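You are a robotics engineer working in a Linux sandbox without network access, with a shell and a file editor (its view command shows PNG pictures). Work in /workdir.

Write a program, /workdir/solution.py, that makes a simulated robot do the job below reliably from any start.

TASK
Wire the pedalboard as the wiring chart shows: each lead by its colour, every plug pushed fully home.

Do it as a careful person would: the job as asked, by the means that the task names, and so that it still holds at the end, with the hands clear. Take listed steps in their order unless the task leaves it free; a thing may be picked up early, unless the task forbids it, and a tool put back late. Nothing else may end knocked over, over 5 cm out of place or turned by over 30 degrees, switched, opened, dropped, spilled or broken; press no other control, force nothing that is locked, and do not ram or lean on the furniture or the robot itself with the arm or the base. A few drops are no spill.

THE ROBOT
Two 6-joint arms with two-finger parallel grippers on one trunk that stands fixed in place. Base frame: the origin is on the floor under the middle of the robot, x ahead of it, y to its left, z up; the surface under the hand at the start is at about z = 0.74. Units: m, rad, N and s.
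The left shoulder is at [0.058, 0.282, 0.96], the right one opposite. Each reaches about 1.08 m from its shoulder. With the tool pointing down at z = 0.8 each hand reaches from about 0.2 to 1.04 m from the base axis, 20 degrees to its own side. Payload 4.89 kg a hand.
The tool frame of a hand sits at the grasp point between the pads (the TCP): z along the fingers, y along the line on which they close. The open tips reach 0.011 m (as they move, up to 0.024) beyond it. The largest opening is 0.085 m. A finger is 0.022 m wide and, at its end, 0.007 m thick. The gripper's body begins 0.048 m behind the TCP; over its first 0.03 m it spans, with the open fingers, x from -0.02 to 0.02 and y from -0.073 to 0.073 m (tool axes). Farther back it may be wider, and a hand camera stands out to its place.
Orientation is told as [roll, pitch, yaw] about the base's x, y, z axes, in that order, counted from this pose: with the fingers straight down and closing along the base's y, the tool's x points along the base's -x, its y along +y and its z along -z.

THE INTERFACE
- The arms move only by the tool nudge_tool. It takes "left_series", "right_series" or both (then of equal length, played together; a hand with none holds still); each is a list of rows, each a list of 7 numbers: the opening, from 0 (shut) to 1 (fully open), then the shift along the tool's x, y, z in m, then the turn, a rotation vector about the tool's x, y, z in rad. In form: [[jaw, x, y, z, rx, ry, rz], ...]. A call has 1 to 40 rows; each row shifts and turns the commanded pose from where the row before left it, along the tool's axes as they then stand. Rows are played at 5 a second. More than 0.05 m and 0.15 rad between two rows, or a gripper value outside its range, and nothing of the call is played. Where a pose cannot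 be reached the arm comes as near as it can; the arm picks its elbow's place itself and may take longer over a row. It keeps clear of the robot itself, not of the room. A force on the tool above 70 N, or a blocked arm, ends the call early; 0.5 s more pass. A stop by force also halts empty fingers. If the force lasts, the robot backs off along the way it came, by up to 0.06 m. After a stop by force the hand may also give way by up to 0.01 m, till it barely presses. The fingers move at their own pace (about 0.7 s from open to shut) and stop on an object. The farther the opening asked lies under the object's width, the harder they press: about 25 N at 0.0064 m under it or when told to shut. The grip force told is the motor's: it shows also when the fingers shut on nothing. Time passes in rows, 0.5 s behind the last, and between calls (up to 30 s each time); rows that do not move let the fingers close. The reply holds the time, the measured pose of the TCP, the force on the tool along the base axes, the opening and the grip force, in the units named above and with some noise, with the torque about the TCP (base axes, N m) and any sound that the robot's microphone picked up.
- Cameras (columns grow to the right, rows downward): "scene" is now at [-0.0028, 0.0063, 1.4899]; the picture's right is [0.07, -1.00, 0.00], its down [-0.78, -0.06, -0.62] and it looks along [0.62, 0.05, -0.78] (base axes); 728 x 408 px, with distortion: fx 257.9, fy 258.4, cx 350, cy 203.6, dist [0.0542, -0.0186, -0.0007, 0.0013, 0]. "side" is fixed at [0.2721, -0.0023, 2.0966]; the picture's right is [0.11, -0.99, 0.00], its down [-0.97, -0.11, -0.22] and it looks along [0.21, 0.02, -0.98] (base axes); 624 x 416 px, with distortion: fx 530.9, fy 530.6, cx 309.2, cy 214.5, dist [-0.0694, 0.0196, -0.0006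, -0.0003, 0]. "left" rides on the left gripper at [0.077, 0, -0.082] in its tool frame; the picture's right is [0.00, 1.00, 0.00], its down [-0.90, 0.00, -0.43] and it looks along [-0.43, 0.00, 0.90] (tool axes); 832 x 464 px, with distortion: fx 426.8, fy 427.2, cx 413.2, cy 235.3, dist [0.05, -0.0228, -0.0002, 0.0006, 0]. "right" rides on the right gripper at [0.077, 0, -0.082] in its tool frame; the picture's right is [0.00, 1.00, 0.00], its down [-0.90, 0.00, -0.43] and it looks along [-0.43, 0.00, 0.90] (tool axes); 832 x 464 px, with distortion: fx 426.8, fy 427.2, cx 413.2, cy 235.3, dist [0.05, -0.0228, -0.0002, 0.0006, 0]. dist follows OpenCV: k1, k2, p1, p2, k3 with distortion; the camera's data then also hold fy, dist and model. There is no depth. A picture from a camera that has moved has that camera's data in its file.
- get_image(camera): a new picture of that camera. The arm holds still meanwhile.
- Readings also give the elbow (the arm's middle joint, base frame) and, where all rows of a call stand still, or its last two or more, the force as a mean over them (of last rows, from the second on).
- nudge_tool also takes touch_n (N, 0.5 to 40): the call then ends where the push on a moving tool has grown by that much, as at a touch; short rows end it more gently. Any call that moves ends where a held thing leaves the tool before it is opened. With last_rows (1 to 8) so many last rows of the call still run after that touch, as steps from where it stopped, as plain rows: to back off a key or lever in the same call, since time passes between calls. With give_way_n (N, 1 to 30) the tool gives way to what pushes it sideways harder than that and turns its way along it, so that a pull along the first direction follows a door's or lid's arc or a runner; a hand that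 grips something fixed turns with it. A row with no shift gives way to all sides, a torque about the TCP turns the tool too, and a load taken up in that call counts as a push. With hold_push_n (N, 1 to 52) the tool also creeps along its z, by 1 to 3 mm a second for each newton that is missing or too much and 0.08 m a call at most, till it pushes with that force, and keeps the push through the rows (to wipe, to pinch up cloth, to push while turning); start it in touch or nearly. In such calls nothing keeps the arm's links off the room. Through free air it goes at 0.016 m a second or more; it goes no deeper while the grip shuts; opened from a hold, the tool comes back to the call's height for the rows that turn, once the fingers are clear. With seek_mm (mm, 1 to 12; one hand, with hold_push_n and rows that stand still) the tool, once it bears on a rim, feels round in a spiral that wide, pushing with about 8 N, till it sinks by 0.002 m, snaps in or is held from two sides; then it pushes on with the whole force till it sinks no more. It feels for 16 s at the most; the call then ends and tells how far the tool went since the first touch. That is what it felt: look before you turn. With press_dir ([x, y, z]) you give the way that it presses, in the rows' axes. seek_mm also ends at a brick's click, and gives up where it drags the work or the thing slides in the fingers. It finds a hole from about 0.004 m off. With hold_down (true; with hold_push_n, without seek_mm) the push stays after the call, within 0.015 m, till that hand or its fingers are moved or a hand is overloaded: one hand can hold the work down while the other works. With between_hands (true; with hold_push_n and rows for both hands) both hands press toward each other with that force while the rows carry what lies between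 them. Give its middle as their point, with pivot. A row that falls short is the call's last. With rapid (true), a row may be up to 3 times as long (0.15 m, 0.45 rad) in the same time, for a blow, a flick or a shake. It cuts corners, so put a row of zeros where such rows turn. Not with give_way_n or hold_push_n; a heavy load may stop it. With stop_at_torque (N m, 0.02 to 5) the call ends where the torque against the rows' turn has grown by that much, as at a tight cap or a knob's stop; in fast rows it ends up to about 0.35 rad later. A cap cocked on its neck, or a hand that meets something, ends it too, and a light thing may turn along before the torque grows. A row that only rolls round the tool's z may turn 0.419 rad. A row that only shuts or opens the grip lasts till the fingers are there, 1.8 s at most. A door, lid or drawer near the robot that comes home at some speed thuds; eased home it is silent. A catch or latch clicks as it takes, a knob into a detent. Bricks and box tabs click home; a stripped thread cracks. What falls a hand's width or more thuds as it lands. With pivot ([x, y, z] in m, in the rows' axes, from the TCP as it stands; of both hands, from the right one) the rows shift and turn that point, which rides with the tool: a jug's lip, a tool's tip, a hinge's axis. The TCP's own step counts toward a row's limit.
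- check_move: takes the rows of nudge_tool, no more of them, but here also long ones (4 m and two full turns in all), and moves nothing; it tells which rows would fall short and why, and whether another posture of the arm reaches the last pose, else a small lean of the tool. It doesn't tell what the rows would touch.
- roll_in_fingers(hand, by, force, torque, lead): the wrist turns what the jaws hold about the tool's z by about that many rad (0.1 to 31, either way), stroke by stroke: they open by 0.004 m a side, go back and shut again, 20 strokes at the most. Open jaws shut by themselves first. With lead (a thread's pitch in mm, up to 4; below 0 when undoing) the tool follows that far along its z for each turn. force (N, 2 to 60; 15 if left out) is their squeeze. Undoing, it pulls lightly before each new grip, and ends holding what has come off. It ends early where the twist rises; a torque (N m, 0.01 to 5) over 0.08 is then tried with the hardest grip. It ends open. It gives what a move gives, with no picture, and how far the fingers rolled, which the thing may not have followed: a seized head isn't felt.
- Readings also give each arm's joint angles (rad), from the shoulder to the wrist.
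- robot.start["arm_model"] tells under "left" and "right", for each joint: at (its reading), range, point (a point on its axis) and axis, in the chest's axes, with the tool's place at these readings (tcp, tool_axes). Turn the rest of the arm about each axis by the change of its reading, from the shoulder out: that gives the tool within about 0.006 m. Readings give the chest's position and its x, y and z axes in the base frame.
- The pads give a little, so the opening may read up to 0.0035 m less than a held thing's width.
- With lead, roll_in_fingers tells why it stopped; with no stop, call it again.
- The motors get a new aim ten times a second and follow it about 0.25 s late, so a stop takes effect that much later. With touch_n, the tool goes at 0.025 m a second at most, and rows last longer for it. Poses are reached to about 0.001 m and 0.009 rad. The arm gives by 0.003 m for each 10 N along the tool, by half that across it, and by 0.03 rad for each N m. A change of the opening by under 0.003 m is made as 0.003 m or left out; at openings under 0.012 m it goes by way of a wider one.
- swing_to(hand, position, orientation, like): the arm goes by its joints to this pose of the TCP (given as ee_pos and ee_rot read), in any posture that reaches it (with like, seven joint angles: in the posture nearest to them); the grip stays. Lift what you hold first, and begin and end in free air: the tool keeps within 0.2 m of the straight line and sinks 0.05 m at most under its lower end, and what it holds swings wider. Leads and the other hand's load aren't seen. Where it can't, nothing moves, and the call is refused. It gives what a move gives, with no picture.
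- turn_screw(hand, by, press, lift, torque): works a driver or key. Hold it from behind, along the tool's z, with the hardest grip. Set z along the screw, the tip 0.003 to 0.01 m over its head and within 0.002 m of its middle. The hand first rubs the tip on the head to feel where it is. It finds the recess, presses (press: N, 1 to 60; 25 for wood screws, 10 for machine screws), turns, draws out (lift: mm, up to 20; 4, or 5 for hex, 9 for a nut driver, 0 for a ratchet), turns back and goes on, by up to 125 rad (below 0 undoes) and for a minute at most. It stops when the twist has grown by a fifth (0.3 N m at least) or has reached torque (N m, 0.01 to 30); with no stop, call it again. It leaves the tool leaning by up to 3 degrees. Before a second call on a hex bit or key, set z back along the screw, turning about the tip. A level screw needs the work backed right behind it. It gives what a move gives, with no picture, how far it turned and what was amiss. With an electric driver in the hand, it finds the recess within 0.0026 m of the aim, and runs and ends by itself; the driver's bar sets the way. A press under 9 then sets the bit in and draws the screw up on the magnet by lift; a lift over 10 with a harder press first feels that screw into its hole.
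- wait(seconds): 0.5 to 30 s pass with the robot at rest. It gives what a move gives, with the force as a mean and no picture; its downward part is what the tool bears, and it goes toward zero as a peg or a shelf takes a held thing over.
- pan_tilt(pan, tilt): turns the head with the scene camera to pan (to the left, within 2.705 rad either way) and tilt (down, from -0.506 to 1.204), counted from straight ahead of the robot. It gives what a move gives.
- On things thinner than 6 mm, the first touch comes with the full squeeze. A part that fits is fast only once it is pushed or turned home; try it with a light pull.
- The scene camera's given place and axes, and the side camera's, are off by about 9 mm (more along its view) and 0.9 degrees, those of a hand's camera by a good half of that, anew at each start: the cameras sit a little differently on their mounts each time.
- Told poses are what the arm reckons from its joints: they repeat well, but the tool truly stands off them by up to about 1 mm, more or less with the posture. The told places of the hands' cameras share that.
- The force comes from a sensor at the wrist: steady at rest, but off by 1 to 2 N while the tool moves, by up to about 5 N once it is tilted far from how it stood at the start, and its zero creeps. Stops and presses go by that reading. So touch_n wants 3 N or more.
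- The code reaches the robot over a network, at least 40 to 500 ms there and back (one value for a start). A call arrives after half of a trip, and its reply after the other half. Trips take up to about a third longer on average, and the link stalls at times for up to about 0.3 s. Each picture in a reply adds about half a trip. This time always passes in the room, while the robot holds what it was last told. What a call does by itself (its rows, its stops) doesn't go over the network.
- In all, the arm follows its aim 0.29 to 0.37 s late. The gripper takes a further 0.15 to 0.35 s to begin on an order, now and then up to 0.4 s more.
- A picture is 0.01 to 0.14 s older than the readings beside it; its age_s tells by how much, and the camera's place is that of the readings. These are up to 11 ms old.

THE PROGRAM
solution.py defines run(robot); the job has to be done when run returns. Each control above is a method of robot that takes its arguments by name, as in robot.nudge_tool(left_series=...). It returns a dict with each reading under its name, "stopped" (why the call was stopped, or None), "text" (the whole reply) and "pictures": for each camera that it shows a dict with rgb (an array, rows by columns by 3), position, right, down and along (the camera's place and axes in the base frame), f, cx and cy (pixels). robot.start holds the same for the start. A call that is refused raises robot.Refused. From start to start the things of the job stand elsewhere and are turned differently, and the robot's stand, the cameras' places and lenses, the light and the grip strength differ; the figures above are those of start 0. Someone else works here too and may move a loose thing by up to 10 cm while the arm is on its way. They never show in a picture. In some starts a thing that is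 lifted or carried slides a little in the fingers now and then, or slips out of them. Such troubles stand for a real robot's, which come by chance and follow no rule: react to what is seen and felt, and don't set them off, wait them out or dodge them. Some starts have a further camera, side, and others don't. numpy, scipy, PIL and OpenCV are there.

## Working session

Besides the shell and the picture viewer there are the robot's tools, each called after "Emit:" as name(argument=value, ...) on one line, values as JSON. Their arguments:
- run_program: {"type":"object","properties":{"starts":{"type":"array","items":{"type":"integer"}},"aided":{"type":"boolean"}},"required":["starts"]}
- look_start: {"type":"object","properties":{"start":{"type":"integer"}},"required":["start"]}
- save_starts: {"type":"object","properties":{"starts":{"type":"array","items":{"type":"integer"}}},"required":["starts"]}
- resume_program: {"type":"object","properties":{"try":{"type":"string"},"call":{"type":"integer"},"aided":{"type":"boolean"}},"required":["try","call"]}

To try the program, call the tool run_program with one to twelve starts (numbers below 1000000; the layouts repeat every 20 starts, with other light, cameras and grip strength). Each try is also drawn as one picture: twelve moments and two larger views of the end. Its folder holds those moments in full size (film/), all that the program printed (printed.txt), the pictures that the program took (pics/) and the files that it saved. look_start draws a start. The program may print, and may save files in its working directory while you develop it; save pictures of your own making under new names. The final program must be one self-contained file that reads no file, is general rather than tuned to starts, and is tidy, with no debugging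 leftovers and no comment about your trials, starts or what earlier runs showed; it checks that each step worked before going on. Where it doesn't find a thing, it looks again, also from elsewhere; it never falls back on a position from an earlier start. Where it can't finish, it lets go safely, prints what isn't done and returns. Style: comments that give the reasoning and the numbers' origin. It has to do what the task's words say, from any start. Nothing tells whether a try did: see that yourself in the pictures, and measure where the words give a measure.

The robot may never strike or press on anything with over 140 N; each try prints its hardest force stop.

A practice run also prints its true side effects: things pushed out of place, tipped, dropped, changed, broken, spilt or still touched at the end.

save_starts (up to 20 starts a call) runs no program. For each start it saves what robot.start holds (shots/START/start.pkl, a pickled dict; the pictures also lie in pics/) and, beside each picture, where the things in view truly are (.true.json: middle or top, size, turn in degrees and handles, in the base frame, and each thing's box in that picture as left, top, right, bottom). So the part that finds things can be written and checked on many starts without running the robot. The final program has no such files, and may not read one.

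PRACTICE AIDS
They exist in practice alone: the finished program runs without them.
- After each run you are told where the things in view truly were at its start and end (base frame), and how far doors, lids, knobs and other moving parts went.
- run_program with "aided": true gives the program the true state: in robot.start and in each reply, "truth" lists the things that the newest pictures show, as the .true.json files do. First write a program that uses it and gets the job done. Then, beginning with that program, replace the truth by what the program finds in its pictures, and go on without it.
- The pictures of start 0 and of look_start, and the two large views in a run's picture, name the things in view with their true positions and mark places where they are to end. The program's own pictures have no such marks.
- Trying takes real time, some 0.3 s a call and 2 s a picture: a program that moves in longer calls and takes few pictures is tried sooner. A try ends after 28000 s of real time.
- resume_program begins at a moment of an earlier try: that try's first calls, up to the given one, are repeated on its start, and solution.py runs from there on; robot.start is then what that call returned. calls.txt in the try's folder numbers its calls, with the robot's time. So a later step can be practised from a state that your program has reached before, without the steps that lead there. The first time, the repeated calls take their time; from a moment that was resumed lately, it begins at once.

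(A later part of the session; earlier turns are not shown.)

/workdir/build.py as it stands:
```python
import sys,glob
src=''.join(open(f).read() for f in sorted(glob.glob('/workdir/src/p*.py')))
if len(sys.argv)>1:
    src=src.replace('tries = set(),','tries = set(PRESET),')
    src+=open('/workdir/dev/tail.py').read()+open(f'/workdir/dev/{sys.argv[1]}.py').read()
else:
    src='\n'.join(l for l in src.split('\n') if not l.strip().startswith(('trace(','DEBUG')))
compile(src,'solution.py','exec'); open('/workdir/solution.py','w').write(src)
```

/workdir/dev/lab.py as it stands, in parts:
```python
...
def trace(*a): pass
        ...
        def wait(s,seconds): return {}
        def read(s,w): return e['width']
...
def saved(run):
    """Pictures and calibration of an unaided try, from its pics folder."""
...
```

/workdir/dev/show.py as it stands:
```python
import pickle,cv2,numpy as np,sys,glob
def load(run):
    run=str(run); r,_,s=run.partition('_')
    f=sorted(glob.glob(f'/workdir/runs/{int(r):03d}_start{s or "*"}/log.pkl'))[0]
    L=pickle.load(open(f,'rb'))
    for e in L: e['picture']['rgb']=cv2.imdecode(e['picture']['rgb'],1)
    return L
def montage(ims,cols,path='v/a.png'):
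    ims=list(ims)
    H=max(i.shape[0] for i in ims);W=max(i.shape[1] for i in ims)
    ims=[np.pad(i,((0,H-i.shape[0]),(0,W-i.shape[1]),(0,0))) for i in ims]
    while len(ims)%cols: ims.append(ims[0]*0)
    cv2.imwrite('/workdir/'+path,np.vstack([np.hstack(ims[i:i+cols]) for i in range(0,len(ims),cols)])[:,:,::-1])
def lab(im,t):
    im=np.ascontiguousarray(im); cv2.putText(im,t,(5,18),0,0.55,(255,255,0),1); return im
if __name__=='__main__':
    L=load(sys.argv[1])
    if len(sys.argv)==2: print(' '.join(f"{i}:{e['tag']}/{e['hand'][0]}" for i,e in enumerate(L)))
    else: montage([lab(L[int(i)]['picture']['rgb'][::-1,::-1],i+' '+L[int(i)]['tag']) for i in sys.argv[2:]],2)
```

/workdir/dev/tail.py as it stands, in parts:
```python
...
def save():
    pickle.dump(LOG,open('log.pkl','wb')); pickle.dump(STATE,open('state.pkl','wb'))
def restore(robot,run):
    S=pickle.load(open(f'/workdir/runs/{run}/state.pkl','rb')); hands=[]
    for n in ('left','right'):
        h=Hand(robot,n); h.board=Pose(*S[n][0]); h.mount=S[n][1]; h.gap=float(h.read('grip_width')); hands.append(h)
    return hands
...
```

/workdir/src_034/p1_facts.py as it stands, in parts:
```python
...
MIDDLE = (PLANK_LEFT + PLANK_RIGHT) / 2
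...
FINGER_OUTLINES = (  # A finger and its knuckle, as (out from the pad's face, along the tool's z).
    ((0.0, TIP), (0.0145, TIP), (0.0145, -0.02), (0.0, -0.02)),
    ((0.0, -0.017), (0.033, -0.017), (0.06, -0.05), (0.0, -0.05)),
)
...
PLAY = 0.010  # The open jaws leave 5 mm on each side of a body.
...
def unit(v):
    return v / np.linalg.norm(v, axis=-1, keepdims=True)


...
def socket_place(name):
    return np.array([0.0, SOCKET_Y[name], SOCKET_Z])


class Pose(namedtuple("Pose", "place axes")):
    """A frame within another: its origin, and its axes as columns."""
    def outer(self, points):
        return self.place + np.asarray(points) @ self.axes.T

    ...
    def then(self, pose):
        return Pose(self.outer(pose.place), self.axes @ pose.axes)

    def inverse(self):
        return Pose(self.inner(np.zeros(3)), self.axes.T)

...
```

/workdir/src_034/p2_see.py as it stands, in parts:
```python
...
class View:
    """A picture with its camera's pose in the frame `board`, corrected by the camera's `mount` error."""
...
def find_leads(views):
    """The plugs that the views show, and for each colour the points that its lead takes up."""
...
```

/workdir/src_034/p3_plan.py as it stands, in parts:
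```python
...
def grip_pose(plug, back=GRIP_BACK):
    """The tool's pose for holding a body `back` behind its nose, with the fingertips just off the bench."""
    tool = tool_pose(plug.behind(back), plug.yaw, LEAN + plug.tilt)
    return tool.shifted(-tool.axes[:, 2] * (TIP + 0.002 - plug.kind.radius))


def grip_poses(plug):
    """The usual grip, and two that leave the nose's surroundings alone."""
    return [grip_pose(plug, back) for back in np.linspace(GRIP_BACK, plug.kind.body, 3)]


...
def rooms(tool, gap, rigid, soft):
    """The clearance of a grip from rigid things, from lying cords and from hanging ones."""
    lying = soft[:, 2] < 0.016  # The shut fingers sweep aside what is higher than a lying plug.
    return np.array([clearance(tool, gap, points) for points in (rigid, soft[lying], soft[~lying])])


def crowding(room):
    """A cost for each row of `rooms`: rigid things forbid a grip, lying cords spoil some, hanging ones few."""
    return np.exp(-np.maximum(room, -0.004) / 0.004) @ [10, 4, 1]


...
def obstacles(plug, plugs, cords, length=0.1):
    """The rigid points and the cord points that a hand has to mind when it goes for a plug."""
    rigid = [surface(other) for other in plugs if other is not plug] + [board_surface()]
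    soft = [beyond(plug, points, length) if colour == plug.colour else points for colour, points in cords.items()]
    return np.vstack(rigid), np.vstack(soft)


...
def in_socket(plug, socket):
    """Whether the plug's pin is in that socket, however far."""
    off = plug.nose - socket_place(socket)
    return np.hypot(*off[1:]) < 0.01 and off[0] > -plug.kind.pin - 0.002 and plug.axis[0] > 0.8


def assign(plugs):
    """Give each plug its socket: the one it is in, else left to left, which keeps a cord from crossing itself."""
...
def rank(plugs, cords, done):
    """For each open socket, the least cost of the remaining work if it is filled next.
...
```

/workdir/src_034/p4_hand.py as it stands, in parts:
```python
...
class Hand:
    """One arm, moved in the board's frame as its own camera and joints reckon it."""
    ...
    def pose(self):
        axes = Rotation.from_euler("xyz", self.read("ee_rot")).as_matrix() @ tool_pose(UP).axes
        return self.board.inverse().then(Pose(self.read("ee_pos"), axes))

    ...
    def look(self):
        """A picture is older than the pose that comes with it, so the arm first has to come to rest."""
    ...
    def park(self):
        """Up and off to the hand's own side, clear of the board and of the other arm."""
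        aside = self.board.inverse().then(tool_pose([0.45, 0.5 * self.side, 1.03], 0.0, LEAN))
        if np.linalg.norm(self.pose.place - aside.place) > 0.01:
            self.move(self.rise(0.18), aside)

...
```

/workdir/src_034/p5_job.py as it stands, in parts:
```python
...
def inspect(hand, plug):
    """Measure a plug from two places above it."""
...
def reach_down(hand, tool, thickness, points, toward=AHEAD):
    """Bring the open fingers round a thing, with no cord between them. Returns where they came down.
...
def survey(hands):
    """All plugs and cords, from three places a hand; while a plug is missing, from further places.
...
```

Emit:
run_program(starts=[310207,655347,128828,774452,93466,540020,207718,881201,42353,369915,701139,256604])

```text
start 310207: the program ran to its end; ended at 809 s after 420 calls; force stops 0; side effects: none; picture: runs/034_start310207/film.png
truly, at the start (base frame, m): yellow lead middle [0.717, 0.341, 0.743]; yellow plug middle [0.837, 0.366, 0.746], turned -108.0 degrees; yellow plug middle [0.8, 0.251, 0.746], turned -108.0 degrees; red lead middle [0.69, -0.063, 0.744]; red plug middle [0.779, 0.034, 0.747], turned -67.0 degrees; red plug middle [0.819, -0.077, 0.747], turned -71.0 degrees; white lead middle [0.712, 0.046, 0.743]; white plug middle [0.817, 0.112, 0.746], turned -86.0 degrees; white plug middle [0.819, -0.008, 0.746], turned -86.0 degrees; blue lead middle [0.657, -0.255, 0.743]; blue plug middle [0.781, -0.213, 0.747], turned -99.0 degrees; blue plug middle [0.763, -0.332, 0.747], turned -99.0 degrees
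truly, at the end (base frame, m): yellow lead middle [0.765, 0.139, 0.76]; yellow plug middle [0.87, 0.18, 0.781], turned -90.0 degrees; yellow plug middle [0.87, 0.107, 0.781], turned -90.0 degrees; red lead middle [0.774, 0.106, 0.765]; red plug middle [0.876, 0.22, 0.781], turned -90.0 degrees; red plug middle [0.876, -0.011, 0.781], turned -90.0 degrees; white lead middle [0.765, 0.004, 0.761]; white plug middle [0.87, 0.059, 0.781], turned -90.0 degrees; white plug middle [0.87, -0.05, 0.781], turned -90.0 degrees; blue lead middle [0.761, -0.13, 0.761]; blue plug middle [0.876, -0.089, 0.781], turned -90.0 degrees; blue plug middle [0.876, -0.173, 0.781], turned -90.0 degrees
All eight plugs are home.

start 655347: the program ran to its end; ended at 821 s after 423 calls; force stops 0; side effects: none; picture: runs/034_start655347/film.png
truly, at the start (base frame, m): yellow lead middle [0.717, 0.341, 0.743]; yellow plug middle [0.837, 0.366, 0.746], turned -108.0 degrees; yellow plug middle [0.8, 0.251, 0.746], turned -108.0 degrees; red lead middle [0.69, -0.063, 0.744]; red plug middle [0.779, 0.034, 0.747], turned -67.0 degrees; red plug middle [0.819, -0.077, 0.747], turned -71.0 degrees; white lead middle [0.712, 0.046, 0.743]; white plug middle [0.817, 0.112, 0.746], turned -86.0 degrees; white plug middle [0.819, -0.008, 0.746], turned -86.0 degrees; blue lead middle [0.657, -0.255, 0.743]; blue plug middle [0.781, -0.213, 0.747], turned -99.0 degrees; blue plug middle [0.763, -0.332, 0.747], turned -99.0 degrees
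truly, at the end (base frame, m): yellow lead middle [0.765, 0.141, 0.761]; yellow plug middle [0.87, 0.18, 0.781], turned -90.0 degrees; yellow plug middle [0.87, 0.107, 0.781], turned -90.0 degrees; red lead middle [0.776, 0.105, 0.76]; red plug middle [0.876, 0.22, 0.781], turned -90.0 degrees; red plug middle [0.876, -0.011, 0.781], turned -90.0 degrees; white lead middle [0.765, 0.005, 0.761]; white plug middle [0.87, 0.059, 0.781], turned -90.0 degrees; white plug middle [0.87, -0.05, 0.781], turned -90.0 degrees; blue lead middle [0.761, -0.131, 0.76]; blue plug middle [0.876, -0.089, 0.781], turned -90.0 degrees; blue plug middle [0.876, -0.173, 0.781], turned -90.0 degrees
All eight plugs are home.

start 128828: the program ran to its end; ended at 809 s after 468 calls; force stops 0; side effects: none; picture: runs/034_start128828/film.png
truly, at the start (base frame, m): yellow lead middle [0.639, 0.133, 0.743]; yellow plug middle [0.694, 0.242, 0.746], turned -56.0 degrees; yellow plug middle [0.761, 0.143, 0.746], turned -56.0 degrees; red lead middle [0.643, -0.151, 0.743]; red plug middle [0.743, -0.067, 0.747], turned -77.0 degrees; red plug middle [0.769, -0.185, 0.747], turned -78.0 degrees; white lead middle [0.68, -0.205, 0.744]; white plug middle [0.776, -0.129, 0.746], turned -81.0 degrees; white plug middle [0.795, -0.248, 0.746], turned -82.0 degrees; blue lead middle [0.553, -0.266, 0.74]; blue plug middle [0.652, -0.18, 0.747], turned -77.0 degrees; blue plug middle [0.68, -0.296, 0.747], turned -76.0 degrees
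truly, at the end (base frame, m): yellow lead middle [0.715, 0.045, 0.759]; yellow plug middle [0.82, 0.08, 0.781], turned -90.0 degrees; yellow plug middle [0.82, 0.007, 0.781], turned -90.0 degrees; red lead middle [0.725, 0.003, 0.764]; red plug middle [0.826, 0.12, 0.781], turned -90.0 degrees; red plug middle [0.826, -0.111, 0.781], turned -90.0 degrees; white lead middle [0.715, -0.094, 0.761]; white plug middle [0.82, -0.04, 0.781], turned -91.0 degrees; white plug middle [0.82, -0.15, 0.781], turned -90.0 degrees; blue lead middle [0.711, -0.232, 0.761]; blue plug middle [0.826, -0.189, 0.781], turned -90.0 degrees; blue plug middle [0.826, -0.273, 0.781], turned -90.0 degrees
All eight plugs are home.

start 774452: the program ran to its end; ended at 871 s after 474 calls; force stops 0; side effects: none; picture: runs/034_start774452/film.png
truly, at the start (base frame, m): yellow lead middle [0.607, 0.113, 0.743]; yellow plug middle [0.723, 0.153, 0.746], turned -100.0 degrees; yellow plug middle [0.702, 0.036, 0.746], turned -101.0 degrees; red lead middle [0.663, 0.054, 0.743]; red plug middle [0.784, 0.103, 0.747], turned -95.0 degrees; red plug middle [0.773, -0.017, 0.747], turned -95.0 degrees; white lead middle [0.681, -0.15, 0.744]; white plug middle [0.765, -0.06, 0.746], turned -72.0 degrees; white plug middle [0.801, -0.176, 0.746], turned -73.0 degrees; blue lead middle [0.631, -0.248, 0.743]; blue plug middle [0.762, -0.251, 0.747], turned -120.0 degrees; blue plug middle [0.705, -0.358, 0.747], turned -120.0 degrees
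truly, at the end (base frame, m): yellow lead middle [0.765, 0.091, 0.761]; yellow plug middle [0.87, 0.13, 0.781], turned -90.0 degrees; yellow plug middle [0.87, 0.057, 0.781], turned -90.0 degrees; red lead middle [0.776, 0.055, 0.759]; red plug middle [0.876, 0.17, 0.781], turned -90.0 degrees; red plug middle [0.876, -0.061, 0.781], turned -90.0 degrees; white lead middle [0.767, -0.062, 0.763]; white plug middle [0.87, 0.009, 0.781], turned -90.0 degrees; white plug middle [0.87, -0.1, 0.781], turned -89.0 degrees; blue lead middle [0.762, -0.173, 0.761]; blue plug middle [0.876, -0.139, 0.781], turned -90.0 degrees; blue plug middle [0.876, -0.223, 0.781], turned -90.0 degrees
All eight plugs are home.

start 93466: the program ran to its end; ended at 1180 s after 696 calls; force stops 0; side effects: none; picture: runs/034_start93466/film.png
truly, at the start (base frame, m): yellow lead middle [0.618, 0.361, 0.743]; yellow plug middle [0.726, 0.419, 0.746], turned -91.0 degrees; yellow plug middle [0.724, 0.299, 0.746], turned -91.0 degrees; red lead middle [0.541, -0.027, 0.744]; red plug middle [0.625, 0.072, 0.747], turned -67.0 degrees; red plug middle [0.672, -0.036, 0.747], turned -69.0 degrees; white lead middle [0.618, -0.021, 0.743]; white plug middle [0.731, 0.026, 0.746], turned -96.0 degrees; white plug middle [0.717, -0.091, 0.746], turned -95.0 degrees; blue lead middle [0.638, -0.285, 0.743]; blue plug middle [0.722, -0.184, 0.747], turned -67.0 degrees; blue plug middle [0.768, -0.295, 0.747], turned -67.0 degrees
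truly, at the end (base frame, m): yellow lead middle [0.665, 0.192, 0.761]; yellow plug middle [0.77, 0.23, 0.781], turned -90.0 degrees; yellow plug middle [0.77, 0.157, 0.781], turned -90.0 degrees; red lead middle [0.702, 0.138, 0.785]; red plug middle [0.776, 0.27, 0.781], turned -90.0 degrees; red plug middle [0.776, 0.039, 0.781], turned -90.0 degrees; white lead middle [0.666, 0.049, 0.762]; white plug middle [0.77, 0.109, 0.781], turned -90.0 degrees; white plug middle [0.77, 0.0, 0.781], turned -90.0 degrees; blue lead middle [0.688, -0.026, 0.771]; blue plug middle [0.776, -0.039, 0.781], turned -90.0 degrees; blue plug middle [0.776, -0.123, 0.781], turned -91.0 degrees; flannel middle [0.718, -0.652, 0.764], its own corners [[0.757, -0.652, 0.741], [0.712, -0.742, 0.741], [0.688, -0.685, 0.741], [0.706, -0.507, 0.741]], 23% lying open
TUNER OUT: the plug has moved in the fingers
TUNER OUT: something is under the fingers
TUNER OUT: something is under the fingers
TUNER OUT: something is under the fingers
TUNER OUT: something is under the fingers
All eight plugs are home.

start 540020: the program ran to its end; ended at 712 s after 424 calls; force stops 0; side effects: none; picture: runs/034_start540020/film.png
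truly, at the start (base frame, m): yellow lead middle [0.537, 0.137, 0.743]; yellow plug middle [0.645, 0.197, 0.746], turned -90.0 degrees; yellow plug middle [0.642, 0.077, 0.746], turned -91.0 degrees; red lead middle [0.49, 0.078, 0.744]; red plug middle [0.609, 0.139, 0.747], turned -84.0 degrees; red plug middle [0.606, 0.021, 0.747], turned -91.0 degrees; white lead middle [0.448, 0.072, 0.745]; white plug middle [0.567, 0.099, 0.746], turned -106.0 degrees; white plug middle [0.533, -0.02, 0.746], turned -111.0 degrees; blue lead middle [0.503, -0.178, 0.743]; blue plug middle [0.61, -0.102, 0.747], turned -82.0 degrees; blue plug middle [0.626, -0.221, 0.747], turned -82.0 degrees
truly, at the end (base frame, m): yellow lead middle [0.565, 0.136, 0.76]; yellow plug middle [0.67, 0.18, 0.781], turned -90.0 degrees; yellow plug middle [0.67, 0.107, 0.781], turned -90.0 degrees; red lead middle [0.575, 0.106, 0.765]; red plug middle [0.676, 0.22, 0.781], turned -90.0 degrees; red plug middle [0.676, -0.011, 0.781], turned -90.0 degrees; white lead middle [0.565, 0.003, 0.761]; white plug middle [0.67, 0.059, 0.781], turned -90.0 degrees; white plug middle [0.67, -0.05, 0.781], turned -90.0 degrees; blue lead middle [0.561, -0.131, 0.761]; blue plug middle [0.676, -0.089, 0.781], turned -90.0 degrees; blue plug middle [0.676, -0.173, 0.781], turned -90.0 degrees; flannel middle [0.618, -0.702, 0.764], its own corners [[0.657, -0.702, 0.741], [0.612, -0.792, 0.741], [0.588, -0.735, 0.741], [0.606, -0.557, 0.741]], 23% lying open
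All eight plugs are home.

start 207718: the program ran to its end; ended at 693 s after 428 calls; force stops 0; side effects: none; picture: runs/034_start207718/film.png
truly, at the start (base frame, m): yellow lead middle [0.523, 0.235, 0.743]; yellow plug middle [0.633, 0.29, 0.746], turned -93.0 degrees; yellow plug middle [0.627, 0.17, 0.746], turned -93.0 degrees; red lead middle [0.485, 0.061, 0.744]; red plug middle [0.613, 0.088, 0.747], turned -105.0 degrees; red plug middle [0.582, -0.028, 0.747], turned -107.0 degrees; white lead middle [0.558, 0.002, 0.743]; white plug middle [0.674, 0.042, 0.746], turned -100.0 degrees; white plug middle [0.652, -0.076, 0.746], turned -101.0 degrees; blue lead middle [0.572, -0.261, 0.743]; blue plug middle [0.651, -0.157, 0.747], turned -65.0 degrees; blue plug middle [0.703, -0.265, 0.747], turned -65.0 degrees
truly, at the end (base frame, m): yellow lead middle [0.615, 0.193, 0.761]; yellow plug middle [0.719, 0.23, 0.781], turned -90.0 degrees; yellow plug middle [0.72, 0.157, 0.781], turned -90.0 degrees; red lead middle [0.627, 0.148, 0.768]; red plug middle [0.726, 0.27, 0.781], turned -90.0 degrees; red plug middle [0.726, 0.039, 0.781], turned -90.0 degrees; white lead middle [0.615, 0.053, 0.76]; white plug middle [0.72, 0.109, 0.781], turned -90.0 degrees; white plug middle [0.72, 0.0, 0.781], turned -90.0 degrees; blue lead middle [0.611, -0.08, 0.76]; blue plug middle [0.726, -0.039, 0.781], turned -90.0 degrees; blue plug middle [0.726, -0.123, 0.781], turned -90.0 degrees; flannel middle [0.668, -0.652, 0.764], its own corners [[0.707, -0.651, 0.741], [0.662, -0.741, 0.741], [0.638, -0.684, 0.741], [0.656, -0.507, 0.741]], 23% lying open
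All eight plugs are home.

start 881201: the program ran to its end; ended at 748 s after 432 calls; force stops 0; side effects: none; picture: runs/034_start881201/film.png
truly, at the start (base frame, m): yellow lead middle [0.567, 0.175, 0.742]; yellow plug middle [0.628, 0.281, 0.746], turned -59.0 degrees; yellow plug middle [0.689, 0.178, 0.746], turned -59.0 degrees; red lead middle [0.655, 0.078, 0.743]; red plug middle [0.776, 0.128, 0.747], turned -95.0 degrees; red plug middle [0.766, 0.009, 0.747], turned -95.0 degrees; white lead middle [0.617, -0.083, 0.743]; white plug middle [0.73, -0.034, 0.746], turned -96.0 degrees; white plug middle [0.717, -0.154, 0.746], turned -96.0 degrees; blue lead middle [0.625, -0.15, 0.744]; blue plug middle [0.743, -0.1, 0.747], turned -94.0 degrees; blue plug middle [0.739, -0.22, 0.747], turned -95.0 degrees
truly, at the end (base frame, m): yellow lead middle [0.715, 0.141, 0.761]; yellow plug middle [0.82, 0.18, 0.781], turned -90.0 degrees; yellow plug middle [0.82, 0.107, 0.781], turned -90.0 degrees; red lead middle [0.726, 0.105, 0.759]; red plug middle [0.826, 0.22, 0.781], turned -90.0 degrees; red plug middle [0.826, -0.011, 0.781], turned -90.0 degrees; white lead middle [0.718, -0.013, 0.761]; white plug middle [0.82, 0.059, 0.781], turned -90.0 degrees; white plug middle [0.82, -0.05, 0.781], turned -90.0 degrees; blue lead middle [0.711, -0.126, 0.761]; blue plug middle [0.826, -0.089, 0.781], turned -90.0 degrees; blue plug middle [0.826, -0.173, 0.781], turned -90.0 degrees
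All eight plugs are home.

start 42353: the program ran to its end; ended at 671 s after 427 calls; force stops 0; side effects: none; picture: runs/034_start42353/film.png
truly, at the start (base frame, m): yellow lead middle [0.607, 0.247, 0.744]; yellow plug middle [0.726, 0.269, 0.746], turned -109.0 degrees; yellow plug middle [0.692, 0.16, 0.746], turned -109.0 degrees; red lead middle [0.649, 0.203, 0.743]; red plug middle [0.777, 0.185, 0.747], turned -127.0 degrees; red plug middle [0.711, 0.085, 0.747], turned -125.0 degrees; white lead middle [0.64, -0.013, 0.743]; white plug middle [0.756, 0.023, 0.746], turned -102.0 degrees; white plug middle [0.731, -0.094, 0.746], turned -102.0 degrees; blue lead middle [0.64, -0.218, 0.743]; blue plug middle [0.768, -0.188, 0.747], turned -104.0 degrees; blue plug middle [0.738, -0.304, 0.747], turned -104.0 degrees
truly, at the end (base frame, m): yellow lead middle [0.715, 0.189, 0.759]; yellow plug middle [0.82, 0.23, 0.781], turned -90.0 degrees; yellow plug middle [0.82, 0.157, 0.781], turned -90.0 degrees; red lead middle [0.724, 0.155, 0.765]; red plug middle [0.826, 0.27, 0.781], turned -90.0 degrees; red plug middle [0.826, 0.039, 0.781], turned -90.0 degrees; white lead middle [0.715, 0.056, 0.762]; white plug middle [0.82, 0.109, 0.781], turned -90.0 degrees; white plug middle [0.82, 0.0, 0.781], turned -90.0 degrees; blue lead middle [0.711, -0.08, 0.761]; blue plug middle [0.826, -0.039, 0.781], turned -90.0 degrees; blue plug middle [0.826, -0.123, 0.781], turned -90.0 degrees; flannel middle [0.768, -0.652, 0.764], its own corners [[0.807, -0.651, 0.741], [0.762, -0.741, 0.741], [0.738, -0.684, 0.741], [0.756, -0.507, 0.741]], 23% lying open
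All eight plugs are home.

start 369915: the program ran to its end; ended at 841 s after 427 calls; force stops 0; side effects: none; picture: runs/034_start369915/film.png
truly, at the start (base frame, m): yellow lead middle [0.493, 0.154, 0.744]; yellow plug middle [0.612, 0.18, 0.746], turned -107.0 degrees; yellow plug middle [0.578, 0.065, 0.746], turned -109.0 degrees; red lead middle [0.562, 0.065, 0.743]; red plug middle [0.683, 0.114, 0.747], turned -95.0 degrees; red plug middle [0.673, -0.005, 0.747], turned -95.0 degrees; white lead middle [0.488, -0.04, 0.743]; white plug middle [0.596, 0.021, 0.746], turned -89.0 degrees; white plug middle [0.593, -0.102, 0.746], turned -91.0 degrees; blue lead middle [0.556, -0.223, 0.743]; blue plug middle [0.67, -0.157, 0.747], turned -87.0 degrees; blue plug middle [0.676, -0.276, 0.747], turned -87.0 degrees; wiring chart middle [0.951, -0.008, 0.885], turned -90.0 degrees
truly, at the end (base frame, m): yellow lead middle [0.615, 0.091, 0.761]; yellow plug middle [0.72, 0.13, 0.781], turned -90.0 degrees; yellow plug middle [0.72, 0.057, 0.781], turned -90.0 degrees; red lead middle [0.626, 0.054, 0.76]; red plug middle [0.726, 0.17, 0.781], turned -90.0 degrees; red plug middle [0.726, -0.061, 0.781], turned -90.0 degrees; white lead middle [0.615, -0.043, 0.761]; white plug middle [0.72, 0.009, 0.781], turned -90.0 degrees; white plug middle [0.72, -0.1, 0.781], turned -90.0 degrees; blue lead middle [0.611, -0.183, 0.761]; blue plug middle [0.726, -0.139, 0.781], turned -90.0 degrees; blue plug middle [0.726, -0.223, 0.781], turned -90.0 degrees; flannel middle [0.668, -0.752, 0.764], its own corners [[0.707, -0.752, 0.741], [0.662, -0.842, 0.741], [0.638, -0.785, 0.741], [0.656, -0.607, 0.741]], 23% lying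 open
All eight plugs are home.

start 701139: the program ran to its end; ended at 675 s after 427 calls; force stops 0; side effects: none; picture: runs/034_start701139/film.png
truly, at the start (base frame, m): yellow lead middle [0.479, 0.259, 0.743]; yellow plug middle [0.572, 0.34, 0.746], turned -78.0 degrees; yellow plug middle [0.596, 0.222, 0.746], turned -78.0 degrees; red lead middle [0.48, 0.098, 0.743]; red plug middle [0.608, 0.135, 0.747], turned -101.0 degrees; red plug middle [0.579, 0.018, 0.747], turned -98.0 degrees; white lead middle [0.444, -0.002, 0.744]; white plug middle [0.547, 0.065, 0.746], turned -86.0 degrees; white plug middle [0.555, -0.054, 0.746], turned -86.0 degrees; blue lead middle [0.512, -0.238, 0.743]; blue plug middle [0.629, -0.178, 0.747], turned -90.0 degrees; blue plug middle [0.629, -0.298, 0.747], turned -90.0 degrees
truly, at the end (base frame, m): yellow lead middle [0.565, 0.145, 0.761]; yellow plug middle [0.67, 0.18, 0.781], turned -90.0 degrees; yellow plug middle [0.67, 0.107, 0.781], turned -90.0 degrees; red lead middle [0.575, 0.104, 0.763]; red plug middle [0.676, 0.22, 0.781], turned -90.0 degrees; red plug middle [0.676, -0.011, 0.781], turned -90.0 degrees; white lead middle [0.565, 0.006, 0.761]; white plug middle [0.67, 0.059, 0.781], turned -90.0 degrees; white plug middle [0.67, -0.05, 0.781], turned -90.0 degrees; blue lead middle [0.561, -0.132, 0.761]; blue plug middle [0.676, -0.089, 0.781], turned -90.0 degrees; blue plug middle [0.676, -0.173, 0.781], turned -90.0 degrees; flannel middle [0.618, -0.702, 0.764], its own corners [[0.657, -0.702, 0.741], [0.612, -0.792, 0.741], [0.588, -0.735, 0.741], [0.606, -0.557, 0.741]], 23% lying open
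All eight plugs are home.

start 256604: the program ran to its end; ended at 683 s after 430 calls; force stops 0; side effects: none; picture: runs/034_start256604/film.png
truly, at the start (base frame, m): yellow lead middle [0.652, -0.006, 0.744]; yellow plug middle [0.719, 0.09, 0.746], turned -69.0 degrees; yellow plug middle [0.78, -0.016, 0.746], turned -65.0 degrees; red lead middle [0.641, -0.013, 0.743]; red plug middle [0.759, 0.049, 0.747], turned -87.0 degrees; red plug middle [0.757, -0.071, 0.747], turned -88.0 degrees; white lead middle [0.611, -0.142, 0.743]; white plug middle [0.729, -0.108, 0.746], turned -103.0 degrees; white plug middle [0.701, -0.225, 0.746], turned -103.0 degrees; blue lead middle [0.668, -0.35, 0.743]; blue plug middle [0.779, -0.28, 0.747], turned -85.0 degrees; blue plug middle [0.79, -0.4, 0.747], turned -85.0 degrees
truly, at the end (base frame, m): yellow lead middle [0.715, 0.048, 0.761]; yellow plug middle [0.82, 0.08, 0.781], turned -90.0 degrees; yellow plug middle [0.82, 0.007, 0.781], turned -90.0 degrees; red lead middle [0.727, -0.006, 0.766]; red plug middle [0.826, 0.12, 0.781], turned -89.0 degrees; red plug middle [0.826, -0.111, 0.781], turned -90.0 degrees; white lead middle [0.715, -0.098, 0.761]; white plug middle [0.82, -0.041, 0.781], turned -89.0 degrees; white plug middle [0.82, -0.15, 0.781], turned -90.0 degrees; blue lead middle [0.711, -0.23, 0.761]; blue plug middle [0.826, -0.189, 0.781], turned -90.0 degrees; blue plug middle [0.826, -0.273, 0.781], turned -90.0 degrees
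All eight plugs are home.
```

```bash
cd /workdir; cat > /tmp/a.py <<'E'
exec(open('/workdir/dev/lab.py').read())
V=saved('034_start93466')
import pickle
out=[]
for n,v in V.items():
    c=v.camera.place
    out.append(f"{n}:{c[1]>MIDDLE and 'L' or 'R'}z{c[2]*100:.0f}")
print(' '.join(out))
E
python3 /tmp/a.py
```

```text
8:Lz16 12:Lz14 16:Rz14 19:Lz20 23:Lz13 29:Rz16 33:Lz15 36:Rz15 40:Rz21 43:Rz14 49:Lz40 53:Rz41 56:Lz45 60:Rz46 63:Lz39 67:Rz40 72:Lz21 76:Lz19 88:Lz13 98:Lz13 116:Lz40 120:Rz41 123:Lz45 126:Rz46 130:Lz39 133:Rz40 138:Lz21 141:Lz19 153:Lz13 166:Lz40 169:Rz41 173:Lz45 176:Rz46 179:Lz39 182:Rz40 187:Lz21 190:Rz19 200:Lz13 218:Lz40 221:Rz41 224:Lz45 227:Rz46 230:Lz39 234:Rz40 238:Rz21 241:Rz19 253:Rz13 266:Lz40 269:Rz41 272:Lz45 275:Rz46 278:Lz39 282:Rz40 298:Lz40 301:Rz41 304:Lz45 307:Rz46 311:Lz39 314:Rz40 318:Rz22 321:Rz20 331:Rz14 348:Rz41 351:Lz40 354:Rz46 357:Lz45 361:Rz40 364:Lz39 368:Rz22 371:Rz20 381:Rz14 394:Rz41 397:Lz40 400:Rz46 403:Lz45 406:Rz40 409:Lz39 426:Lz40 429:Rz41 433:Lz45 436:Rz46 439:Lz39 442:Rz40 446:Rz22 449:Rz20 459:Rz14 471:Rz41 474:Lz40 477:Rz46 481:Lz45 484:Rz40 487:Lz39 506:Lz40 509:Rz41 512:Lz45 515:Rz46 518:Lz39 521:Rz40 526:Rz21 529:Rz19 538:Lz13 549:Lz40 552:Rz41 555:Lz45 558:Rz46 561:Lz39 564:Rz40 568:Rz22 571:Rz21 583:Lz40 586:Rz41 589:Lz45 592:Rz46 595:Lz39 598:Rz40 612:Lz40 615:Rz41 618:Lz45 621:Rz46 624:Lz39 627:Rz40 631:Rz23 634:Rz21 646:Lz40 649:Rz41 652:Lz45 655:Rz46 658:Lz39 661:Rz40 665:Rz22 668:Rz20 680:Lz40 683:Rz41 686:Lz45 689:Rz46 692:Lz39 695:Rz40 699:Rz23 702:Rz21 712:Lz13 723:Lz40 726:Rz41 729:Lz45 732:Rz46 735:Lz39 738:Rz40 742:Lz24 745:Lz24 749:Rz25 753:Rz25
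```

View /workdir/runs/034_start93466/film.png

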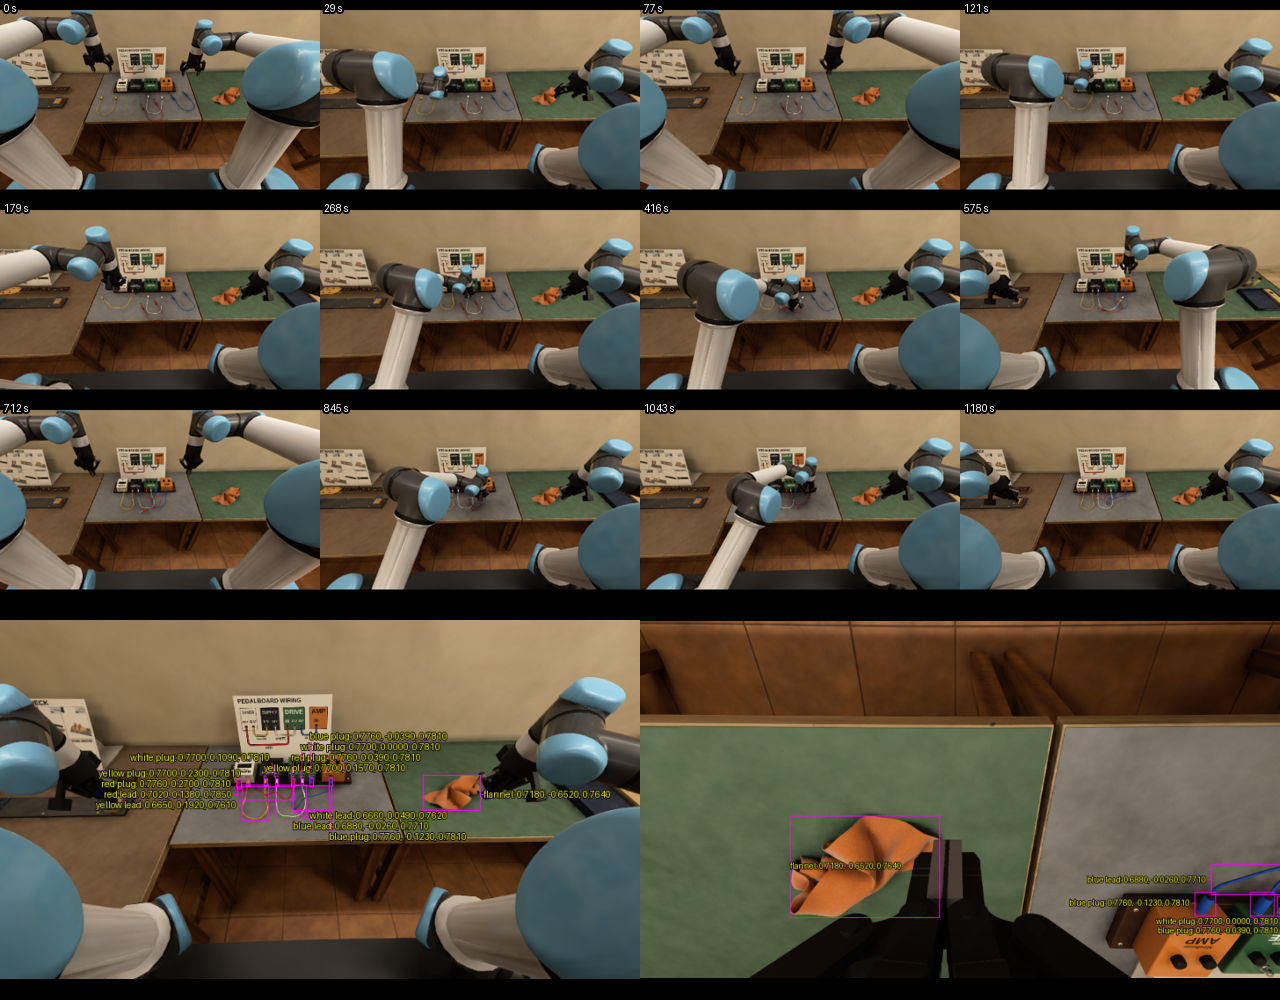

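```bash
cd /workdir; cat > /tmp/a.py <<'E'
import sys; sys.path.insert(0,'/workdir/dev')
from show import *
def pic(n,s=0.55):
    f=glob.glob(f'/workdir/runs/034_start93466/pics/{n:03d}_*.png')[0]
    return lab(cv2.resize(cv2.imread(f)[::-1,::-1,::-1],None,fx=s,fy=s,interpolation=cv2.INTER_AREA),str(n))
montage([pic(int(n)) for n in sys.argv[1:]],3)
E
python3 /tmp/a.py 301 394 426 471 506 529 538 549 571 583 612 634 668 702 723
```

```text
(no output)
```

View /workdir/v/a.png

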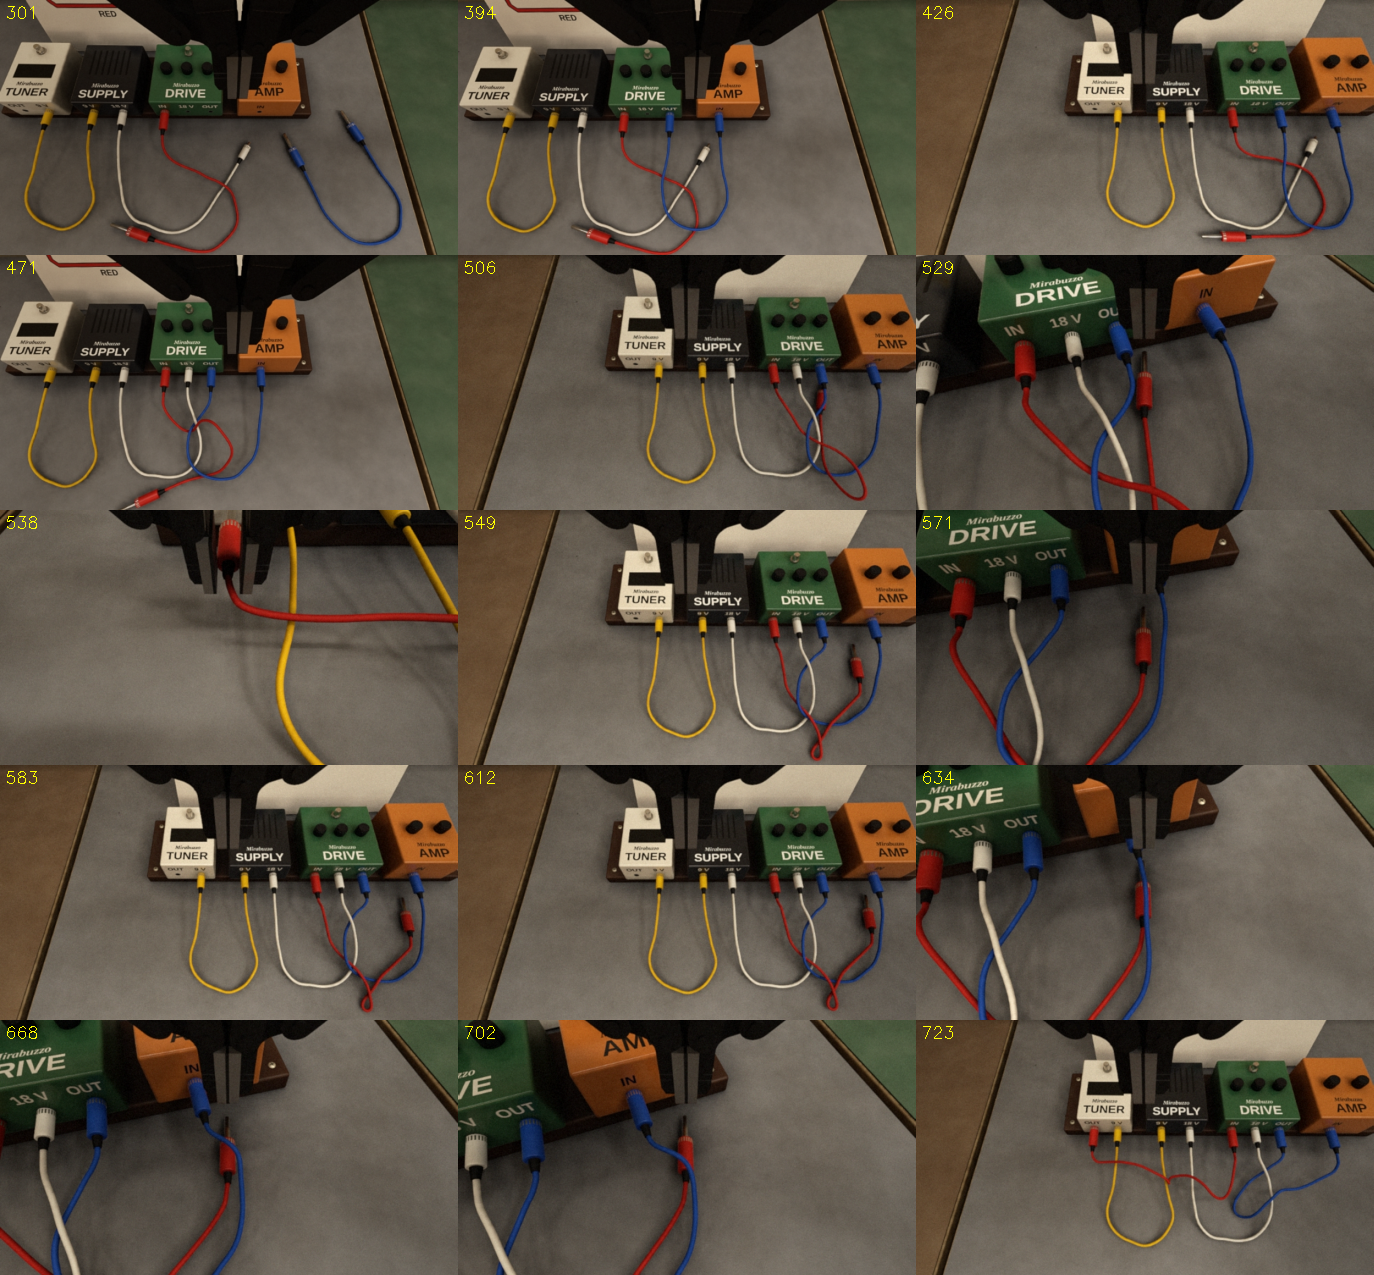

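```bash
cd /workdir; python3 /tmp/a.py 49 116 166 218 266 298; cat > /tmp/b.py <<'E'
exec(open('/workdir/dev/lab.py').read())
import json,os
def saved2(run):
    V=saved(run); 
    return V
def with_hidden(v):
    # tool pose from the camera's told pose
    told=View(v.picture,Pose(np.zeros(3),np.eye(3))).camera
    return v
V=saved('034_start93466'); ns=sorted(V)
CAM=Pose(np.array([0.077,0,-0.082]),np.stack([[0,1,0],unit(np.array([-0.9,0,-0.43])),unit(np.array([-0.43,0,0.9]))],axis=1))
def hide(v):
    tool=v.camera.then(CAM.inverse())
    for outline in FINGER_OUTLINES:
        for side in (-1,1): v.hide(tool.outer([(x,side*(0+y),z) for x in (-0.013,0.013) for y,z in outline]))
    return v
S=[];cur=[]
for n in ns:
    if V[n].camera.place[2]>0.35: cur.append(n)
    elif cur: S.append(cur); cur=[]
    if len(cur)==6: S.append(cur); cur=[]
import pickle
R=[]
for s in S:
    plugs,cords=find_leads([hide(V[n]) for n in s]); g=assign(plugs); R.append((s,[(k,p.colour,p.nose,p.yaw,p.tilt) for k,p in g.items()],cords))
    done={k for k,p in g.items() if in_socket(p,k)}
    c=rank(g,cords,done)
    print(s[0],len(plugs),[(k,round(float(c[k]),1)) for k in sorted(c,key=c.get)[:3]])
    p=g['TUNER OUT']; rigid,soft=obstacles(p,plugs,cords)
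    room=np.array([rooms(t,2*p.kind.radius+PLAY,rigid,soft) for t in grip_poses(p)])
    print('    ',p.nose*1000,np.degrees([p.yaw,p.tilt]),*(room*1000).clip(max=99).round().astype(int),crowding(room))
pickle.dump(R,open('/tmp/r93466.pkl','wb'))
E
python3 /tmp/b.py
```

```text
49 8 [('SUPPLY 9 V', 4.0), ('SUPPLY 18 V', 4.3), ('DRIVE OUT', 6.1)]
     [-150.1 -194.9    6.9] [23.1  0.7] [49  6 46] [56  4 38] [65  1 35] [0.9 1.5 2.9]
116 8 [('TUNER 9 V', 4.2), ('SUPPLY 18 V', 4.5), ('TUNER OUT', 6.0)]
     [-149.9 -195.     7.2] [23.2  1.1] [49  5 44] [56  4 38] [65  1 34] [1.1 1.5 3. ]
166 8 [('SUPPLY 18 V', 4.4), ('TUNER OUT', 5.7), ('DRIVE OUT', 6.0)]
     [-150.  -195.     6.9] [23.2  0.6] [49  6 33] [56  4 38] [65  1 35] [0.8 1.5 2.9]
218 8 [('DRIVE IN', 15.5), ('DRIVE OUT', 16.1), ('TUNER OUT', 17.3)]
     [-150.4 -194.5    7.1] [23.3  0.4] [ 73 -11 -11] [ 73 -11 -10] [73 -7 -4] [13.6 13.6 13.6]
266 8 [('TUNER OUT', 16.4), ('DRIVE OUT', 16.6), ('DRIVE 18 V', 22.9)]
     [-150.5 -194.3    7.3] [22.   1.3] [ 86 -11 -11] [ 95 -11 -11] [ 99 -11 -11] [13.6 13.6 13.6]
298 8 [('TUNER OUT', 14.9), ('DRIVE OUT', 15.2), ('DRIVE 18 V', 19.8)]
     [-185.3 -187.9    7.2] [72.2  0.5] [ 98 -10 -10] [ 99 -10 -10] [ 99 -11  -1] [13.6 13.6 12.1]
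348 8 [('TUNER OUT', 11.9), ('AMP IN', 14.1), ('DRIVE 18 V', 18.3)]
     [-185.2 -187.9    7.1] [72.1  0.5] [ 99 -10 -10] [ 99 -11  -5] [ 99 -11   4] [13.6 13.6 11.3]
394 8 [('TUNER OUT', 15.4), ('DRIVE 18 V', 22.7)]
     [-184.9 -188.1    6.9] [71.9  0.4] [ 99 -10 -10] [ 99 -11  -9] [ 99 -11  -1] [13.6 13.6 12. ]
426 8 [('TUNER OUT', 15.8), ('DRIVE 18 V', 21.6)]
     [-195.  -199.5    7.1] [90.3  0.6] [78 -9 -1] [ 78 -11 -10] [ 78 -10  -3] [12.3 13.6 12.9]
471 8 [('TUNER OUT', 8.1)]
     [-207.  -200.5    7. ] [113.3   1. ] [63  2  5] [63 -2 12] [63 -5  3] [ 2.7  7.1 11.4]
506 8 [('TUNER OUT', 30.8)]
     [ -33.7 -325.5    6.9] [-16.9  -0.3] [ -9  46 -11] [ -5  44 -11] [  4  36 -11] [29.9 29.9  6.1]
549 8 [('TUNER OUT', 27.5)]
     [ -57.7 -375.     6.2] [-11.9  -8.6] [ 13  29 -10] [ 22  20 -10] [ 31  12 -10] [3.1 2.8 2.9]
583 8 [('TUNER OUT', 28.7)]
     [ -55.5 -388.5    6.2] [-10.9  -8.1] [  9  13 -11] [ 18   4 -11] [ 26  -4 -11] [ 4.   4.2 13.6]
612 8 [('TUNER OUT', 33.7)]
     [ -51.1 -395.9    6.1] [-14.4  -8.6] [  2   7 -11] [ 11  -2 -11] [ 20  -9 -11] [ 9.   9.3 13.7]
646 8 [('TUNER OUT', 13.7)]
     [ -44.9 -411.7    6.2] [-14.3  -8.3] [ -7  -1 -11] [  1   8 -11] [ 10  17 -11] [35.4 10.3  3.5]
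680 8 [('TUNER OUT', 13.9)]
     [ -39.2 -427.     6.8] [-20.4  -8.1] [ 0  7 -9] [  0  -2 -11] [  0 -10 -11] [13.9 18.1 23.1]
723 8 []
     [ 1.1  0.2 40.3] [ 1.4 -1.8] [  2  19 -10] [ 11  20 -11] [ 15  21 -10] [8.4 3.4 3. ]
```

View /workdir/v/a.png

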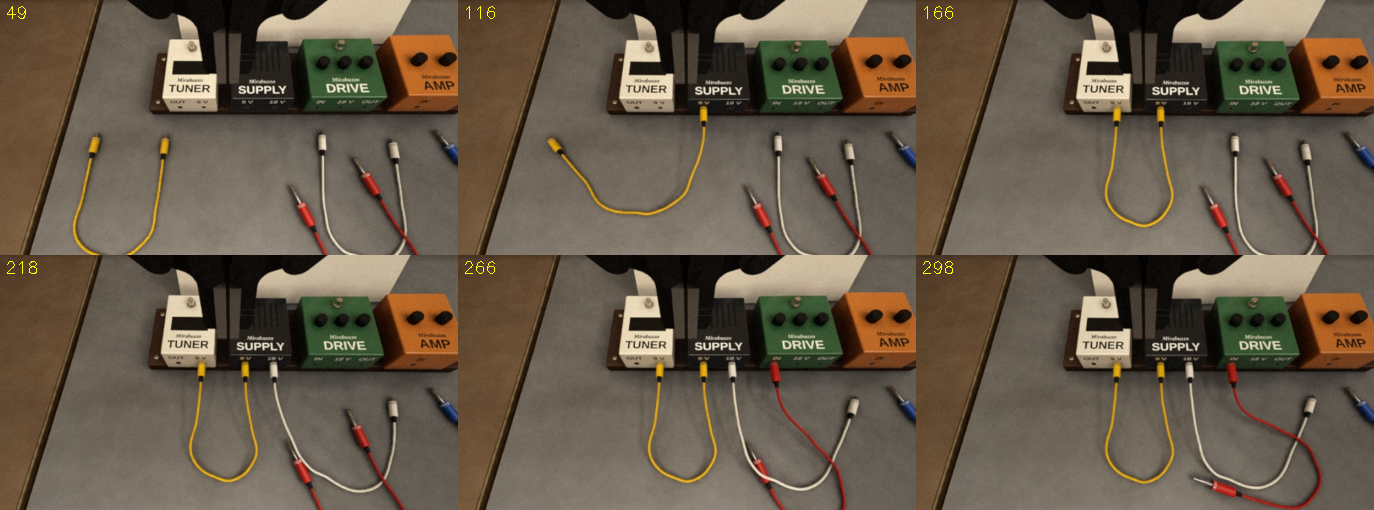

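```bash
cd /workdir; python3 - <<'E'
import glob,os
calls=[l.split() for l in open('/workdir/runs/034_start93466/calls.txt') if 'get_image' in l]
pics=sorted(int(os.path.basename(f).split('_')[0]) for f in glob.glob('/workdir/runs/034_start93466/pics/*.png') if not os.path.basename(f).startswith('000'))
print(len(calls),len(pics))
print([(p,c[0]) for p,c in zip(pics,calls) if p in (166,218,471,506,549,564,568,571,583)])
E
sed -n '498,540p' runs/034_start93466/calls.txt | tr '\n' ';'; cat dev/x4.py | head -30
```

```text
151 151
[(166, '138'), (218, '185'), (471, '423'), (506, '456'), (549, '497'), (564, '512'), (568, '516'), (571, '519'), (583, '530')]
498 861.3 s nudge_tool;499 862.4 s wait;500 862.5 s get_image;501 864.6 s nudge_tool;502 865.6 s wait;503 865.7 s get_image;504 867.8 s nudge_tool;505 868.9 s wait;506 869.0 s get_image;507 871.0 s nudge_tool;508 872.1 s wait;509 872.2 s get_image;510 874.2 s nudge_tool;511 875.3 s wait;512 875.4 s get_image;513 881.2 s nudge_tool;514 883.8 s nudge_tool;515 884.9 s wait;516 884.9 s get_image;517 886.3 s nudge_tool;518 887.3 s wait;519 887.4 s get_image;520 888.6 s nudge_tool;521 892.6 s nudge_tool;522 894.0 s nudge_tool;523 896.0 s nudge_tool;524 897.7 s nudge_tool;525 899.1 s nudge_tool;526 900.9 s nudge_tool;527 902.2 s nudge_tool;528 904.8 s nudge_tool;529 905.9 s wait;530 906.0 s get_image;531 909.6 s nudge_tool;532 910.7 s wait;533 910.9 s get_image;534 912.9 s nudge_tool;535 914.0 s wait;536 914.1 s get_image;537 916.1 s nudge_tool;538 917.2 s wait;539 917.3 s get_image;540 919.3 s nudge_tool;MODE=1
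def run(robot):
    hands=restore(robot,'023_start51232')
    for h,c,s in ((hands[1],'white','DRIVE 18 V'),(hands[0],'white','SUPPLY 18 V')):
        plug=inspect(h,seated(c,s))
        pick(h,plug,grip_pose(plug,0.018),board_surface(),AHEAD)
        x0=h.pose.place[0]; h.reply=robot.wait(seconds=0.5); f0=h.push; out=[]
        for i in range(8):
            h.play([np.r_[h.pose.axes.T@(MODE*0.0008*AHEAD),0,0,0]]); t=heard(h)
            h.reply=robot.wait(seconds=0.5)
            out.append('%.1f:%.1fN%s'%((h.pose.place[0]-x0)*1000,h.push-f0,t+heard(h) or ''))
        print(s,' '.join(out))
        h.shift(-max(0.0,h.push-f0-2)/STIFFNESS*AHEAD,step=0.002); let_go(h,0.012); inspect(h,plug); h.park()
```

```bash
cd /workdir; cat > dev/x7.py <<'E'
def run(robot):
    hands=restore(robot,'034_start93466')
    for h in hands: h.reply=robot.wait(seconds=0.5)
    play=Hand.play
    def spy(self,rows,**o):
        r=play(self,rows,**o)
        if self.pose.place[2]<0.1:
            trace('   at',self.pose.place*1000,self.read('wrist_force'),self.reply['stopped']); reply=self.reply; self.look(); self.reply=reply
        return r
    try:
        plugs,cords=survey(hands); hands[1].park()
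        Hand.play=spy
        plug=plugs['TUNER OUT']; hand=hands[0]
        rigid,soft=obstacles(plug,list(plugs.values()),cords)
        plug=inspect(hand,plug); tool=grip_pose(plug); trace('tool',tool.place*1000)
        reach_down(hand,tool,0.014,np.vstack([rigid,soft]),unit(socket_place('TUNER OUT')-plug.nose))
    except Setback as e: print(e)
    finally: save()
E
python3 build.py x7
```

```text
(no output)
```

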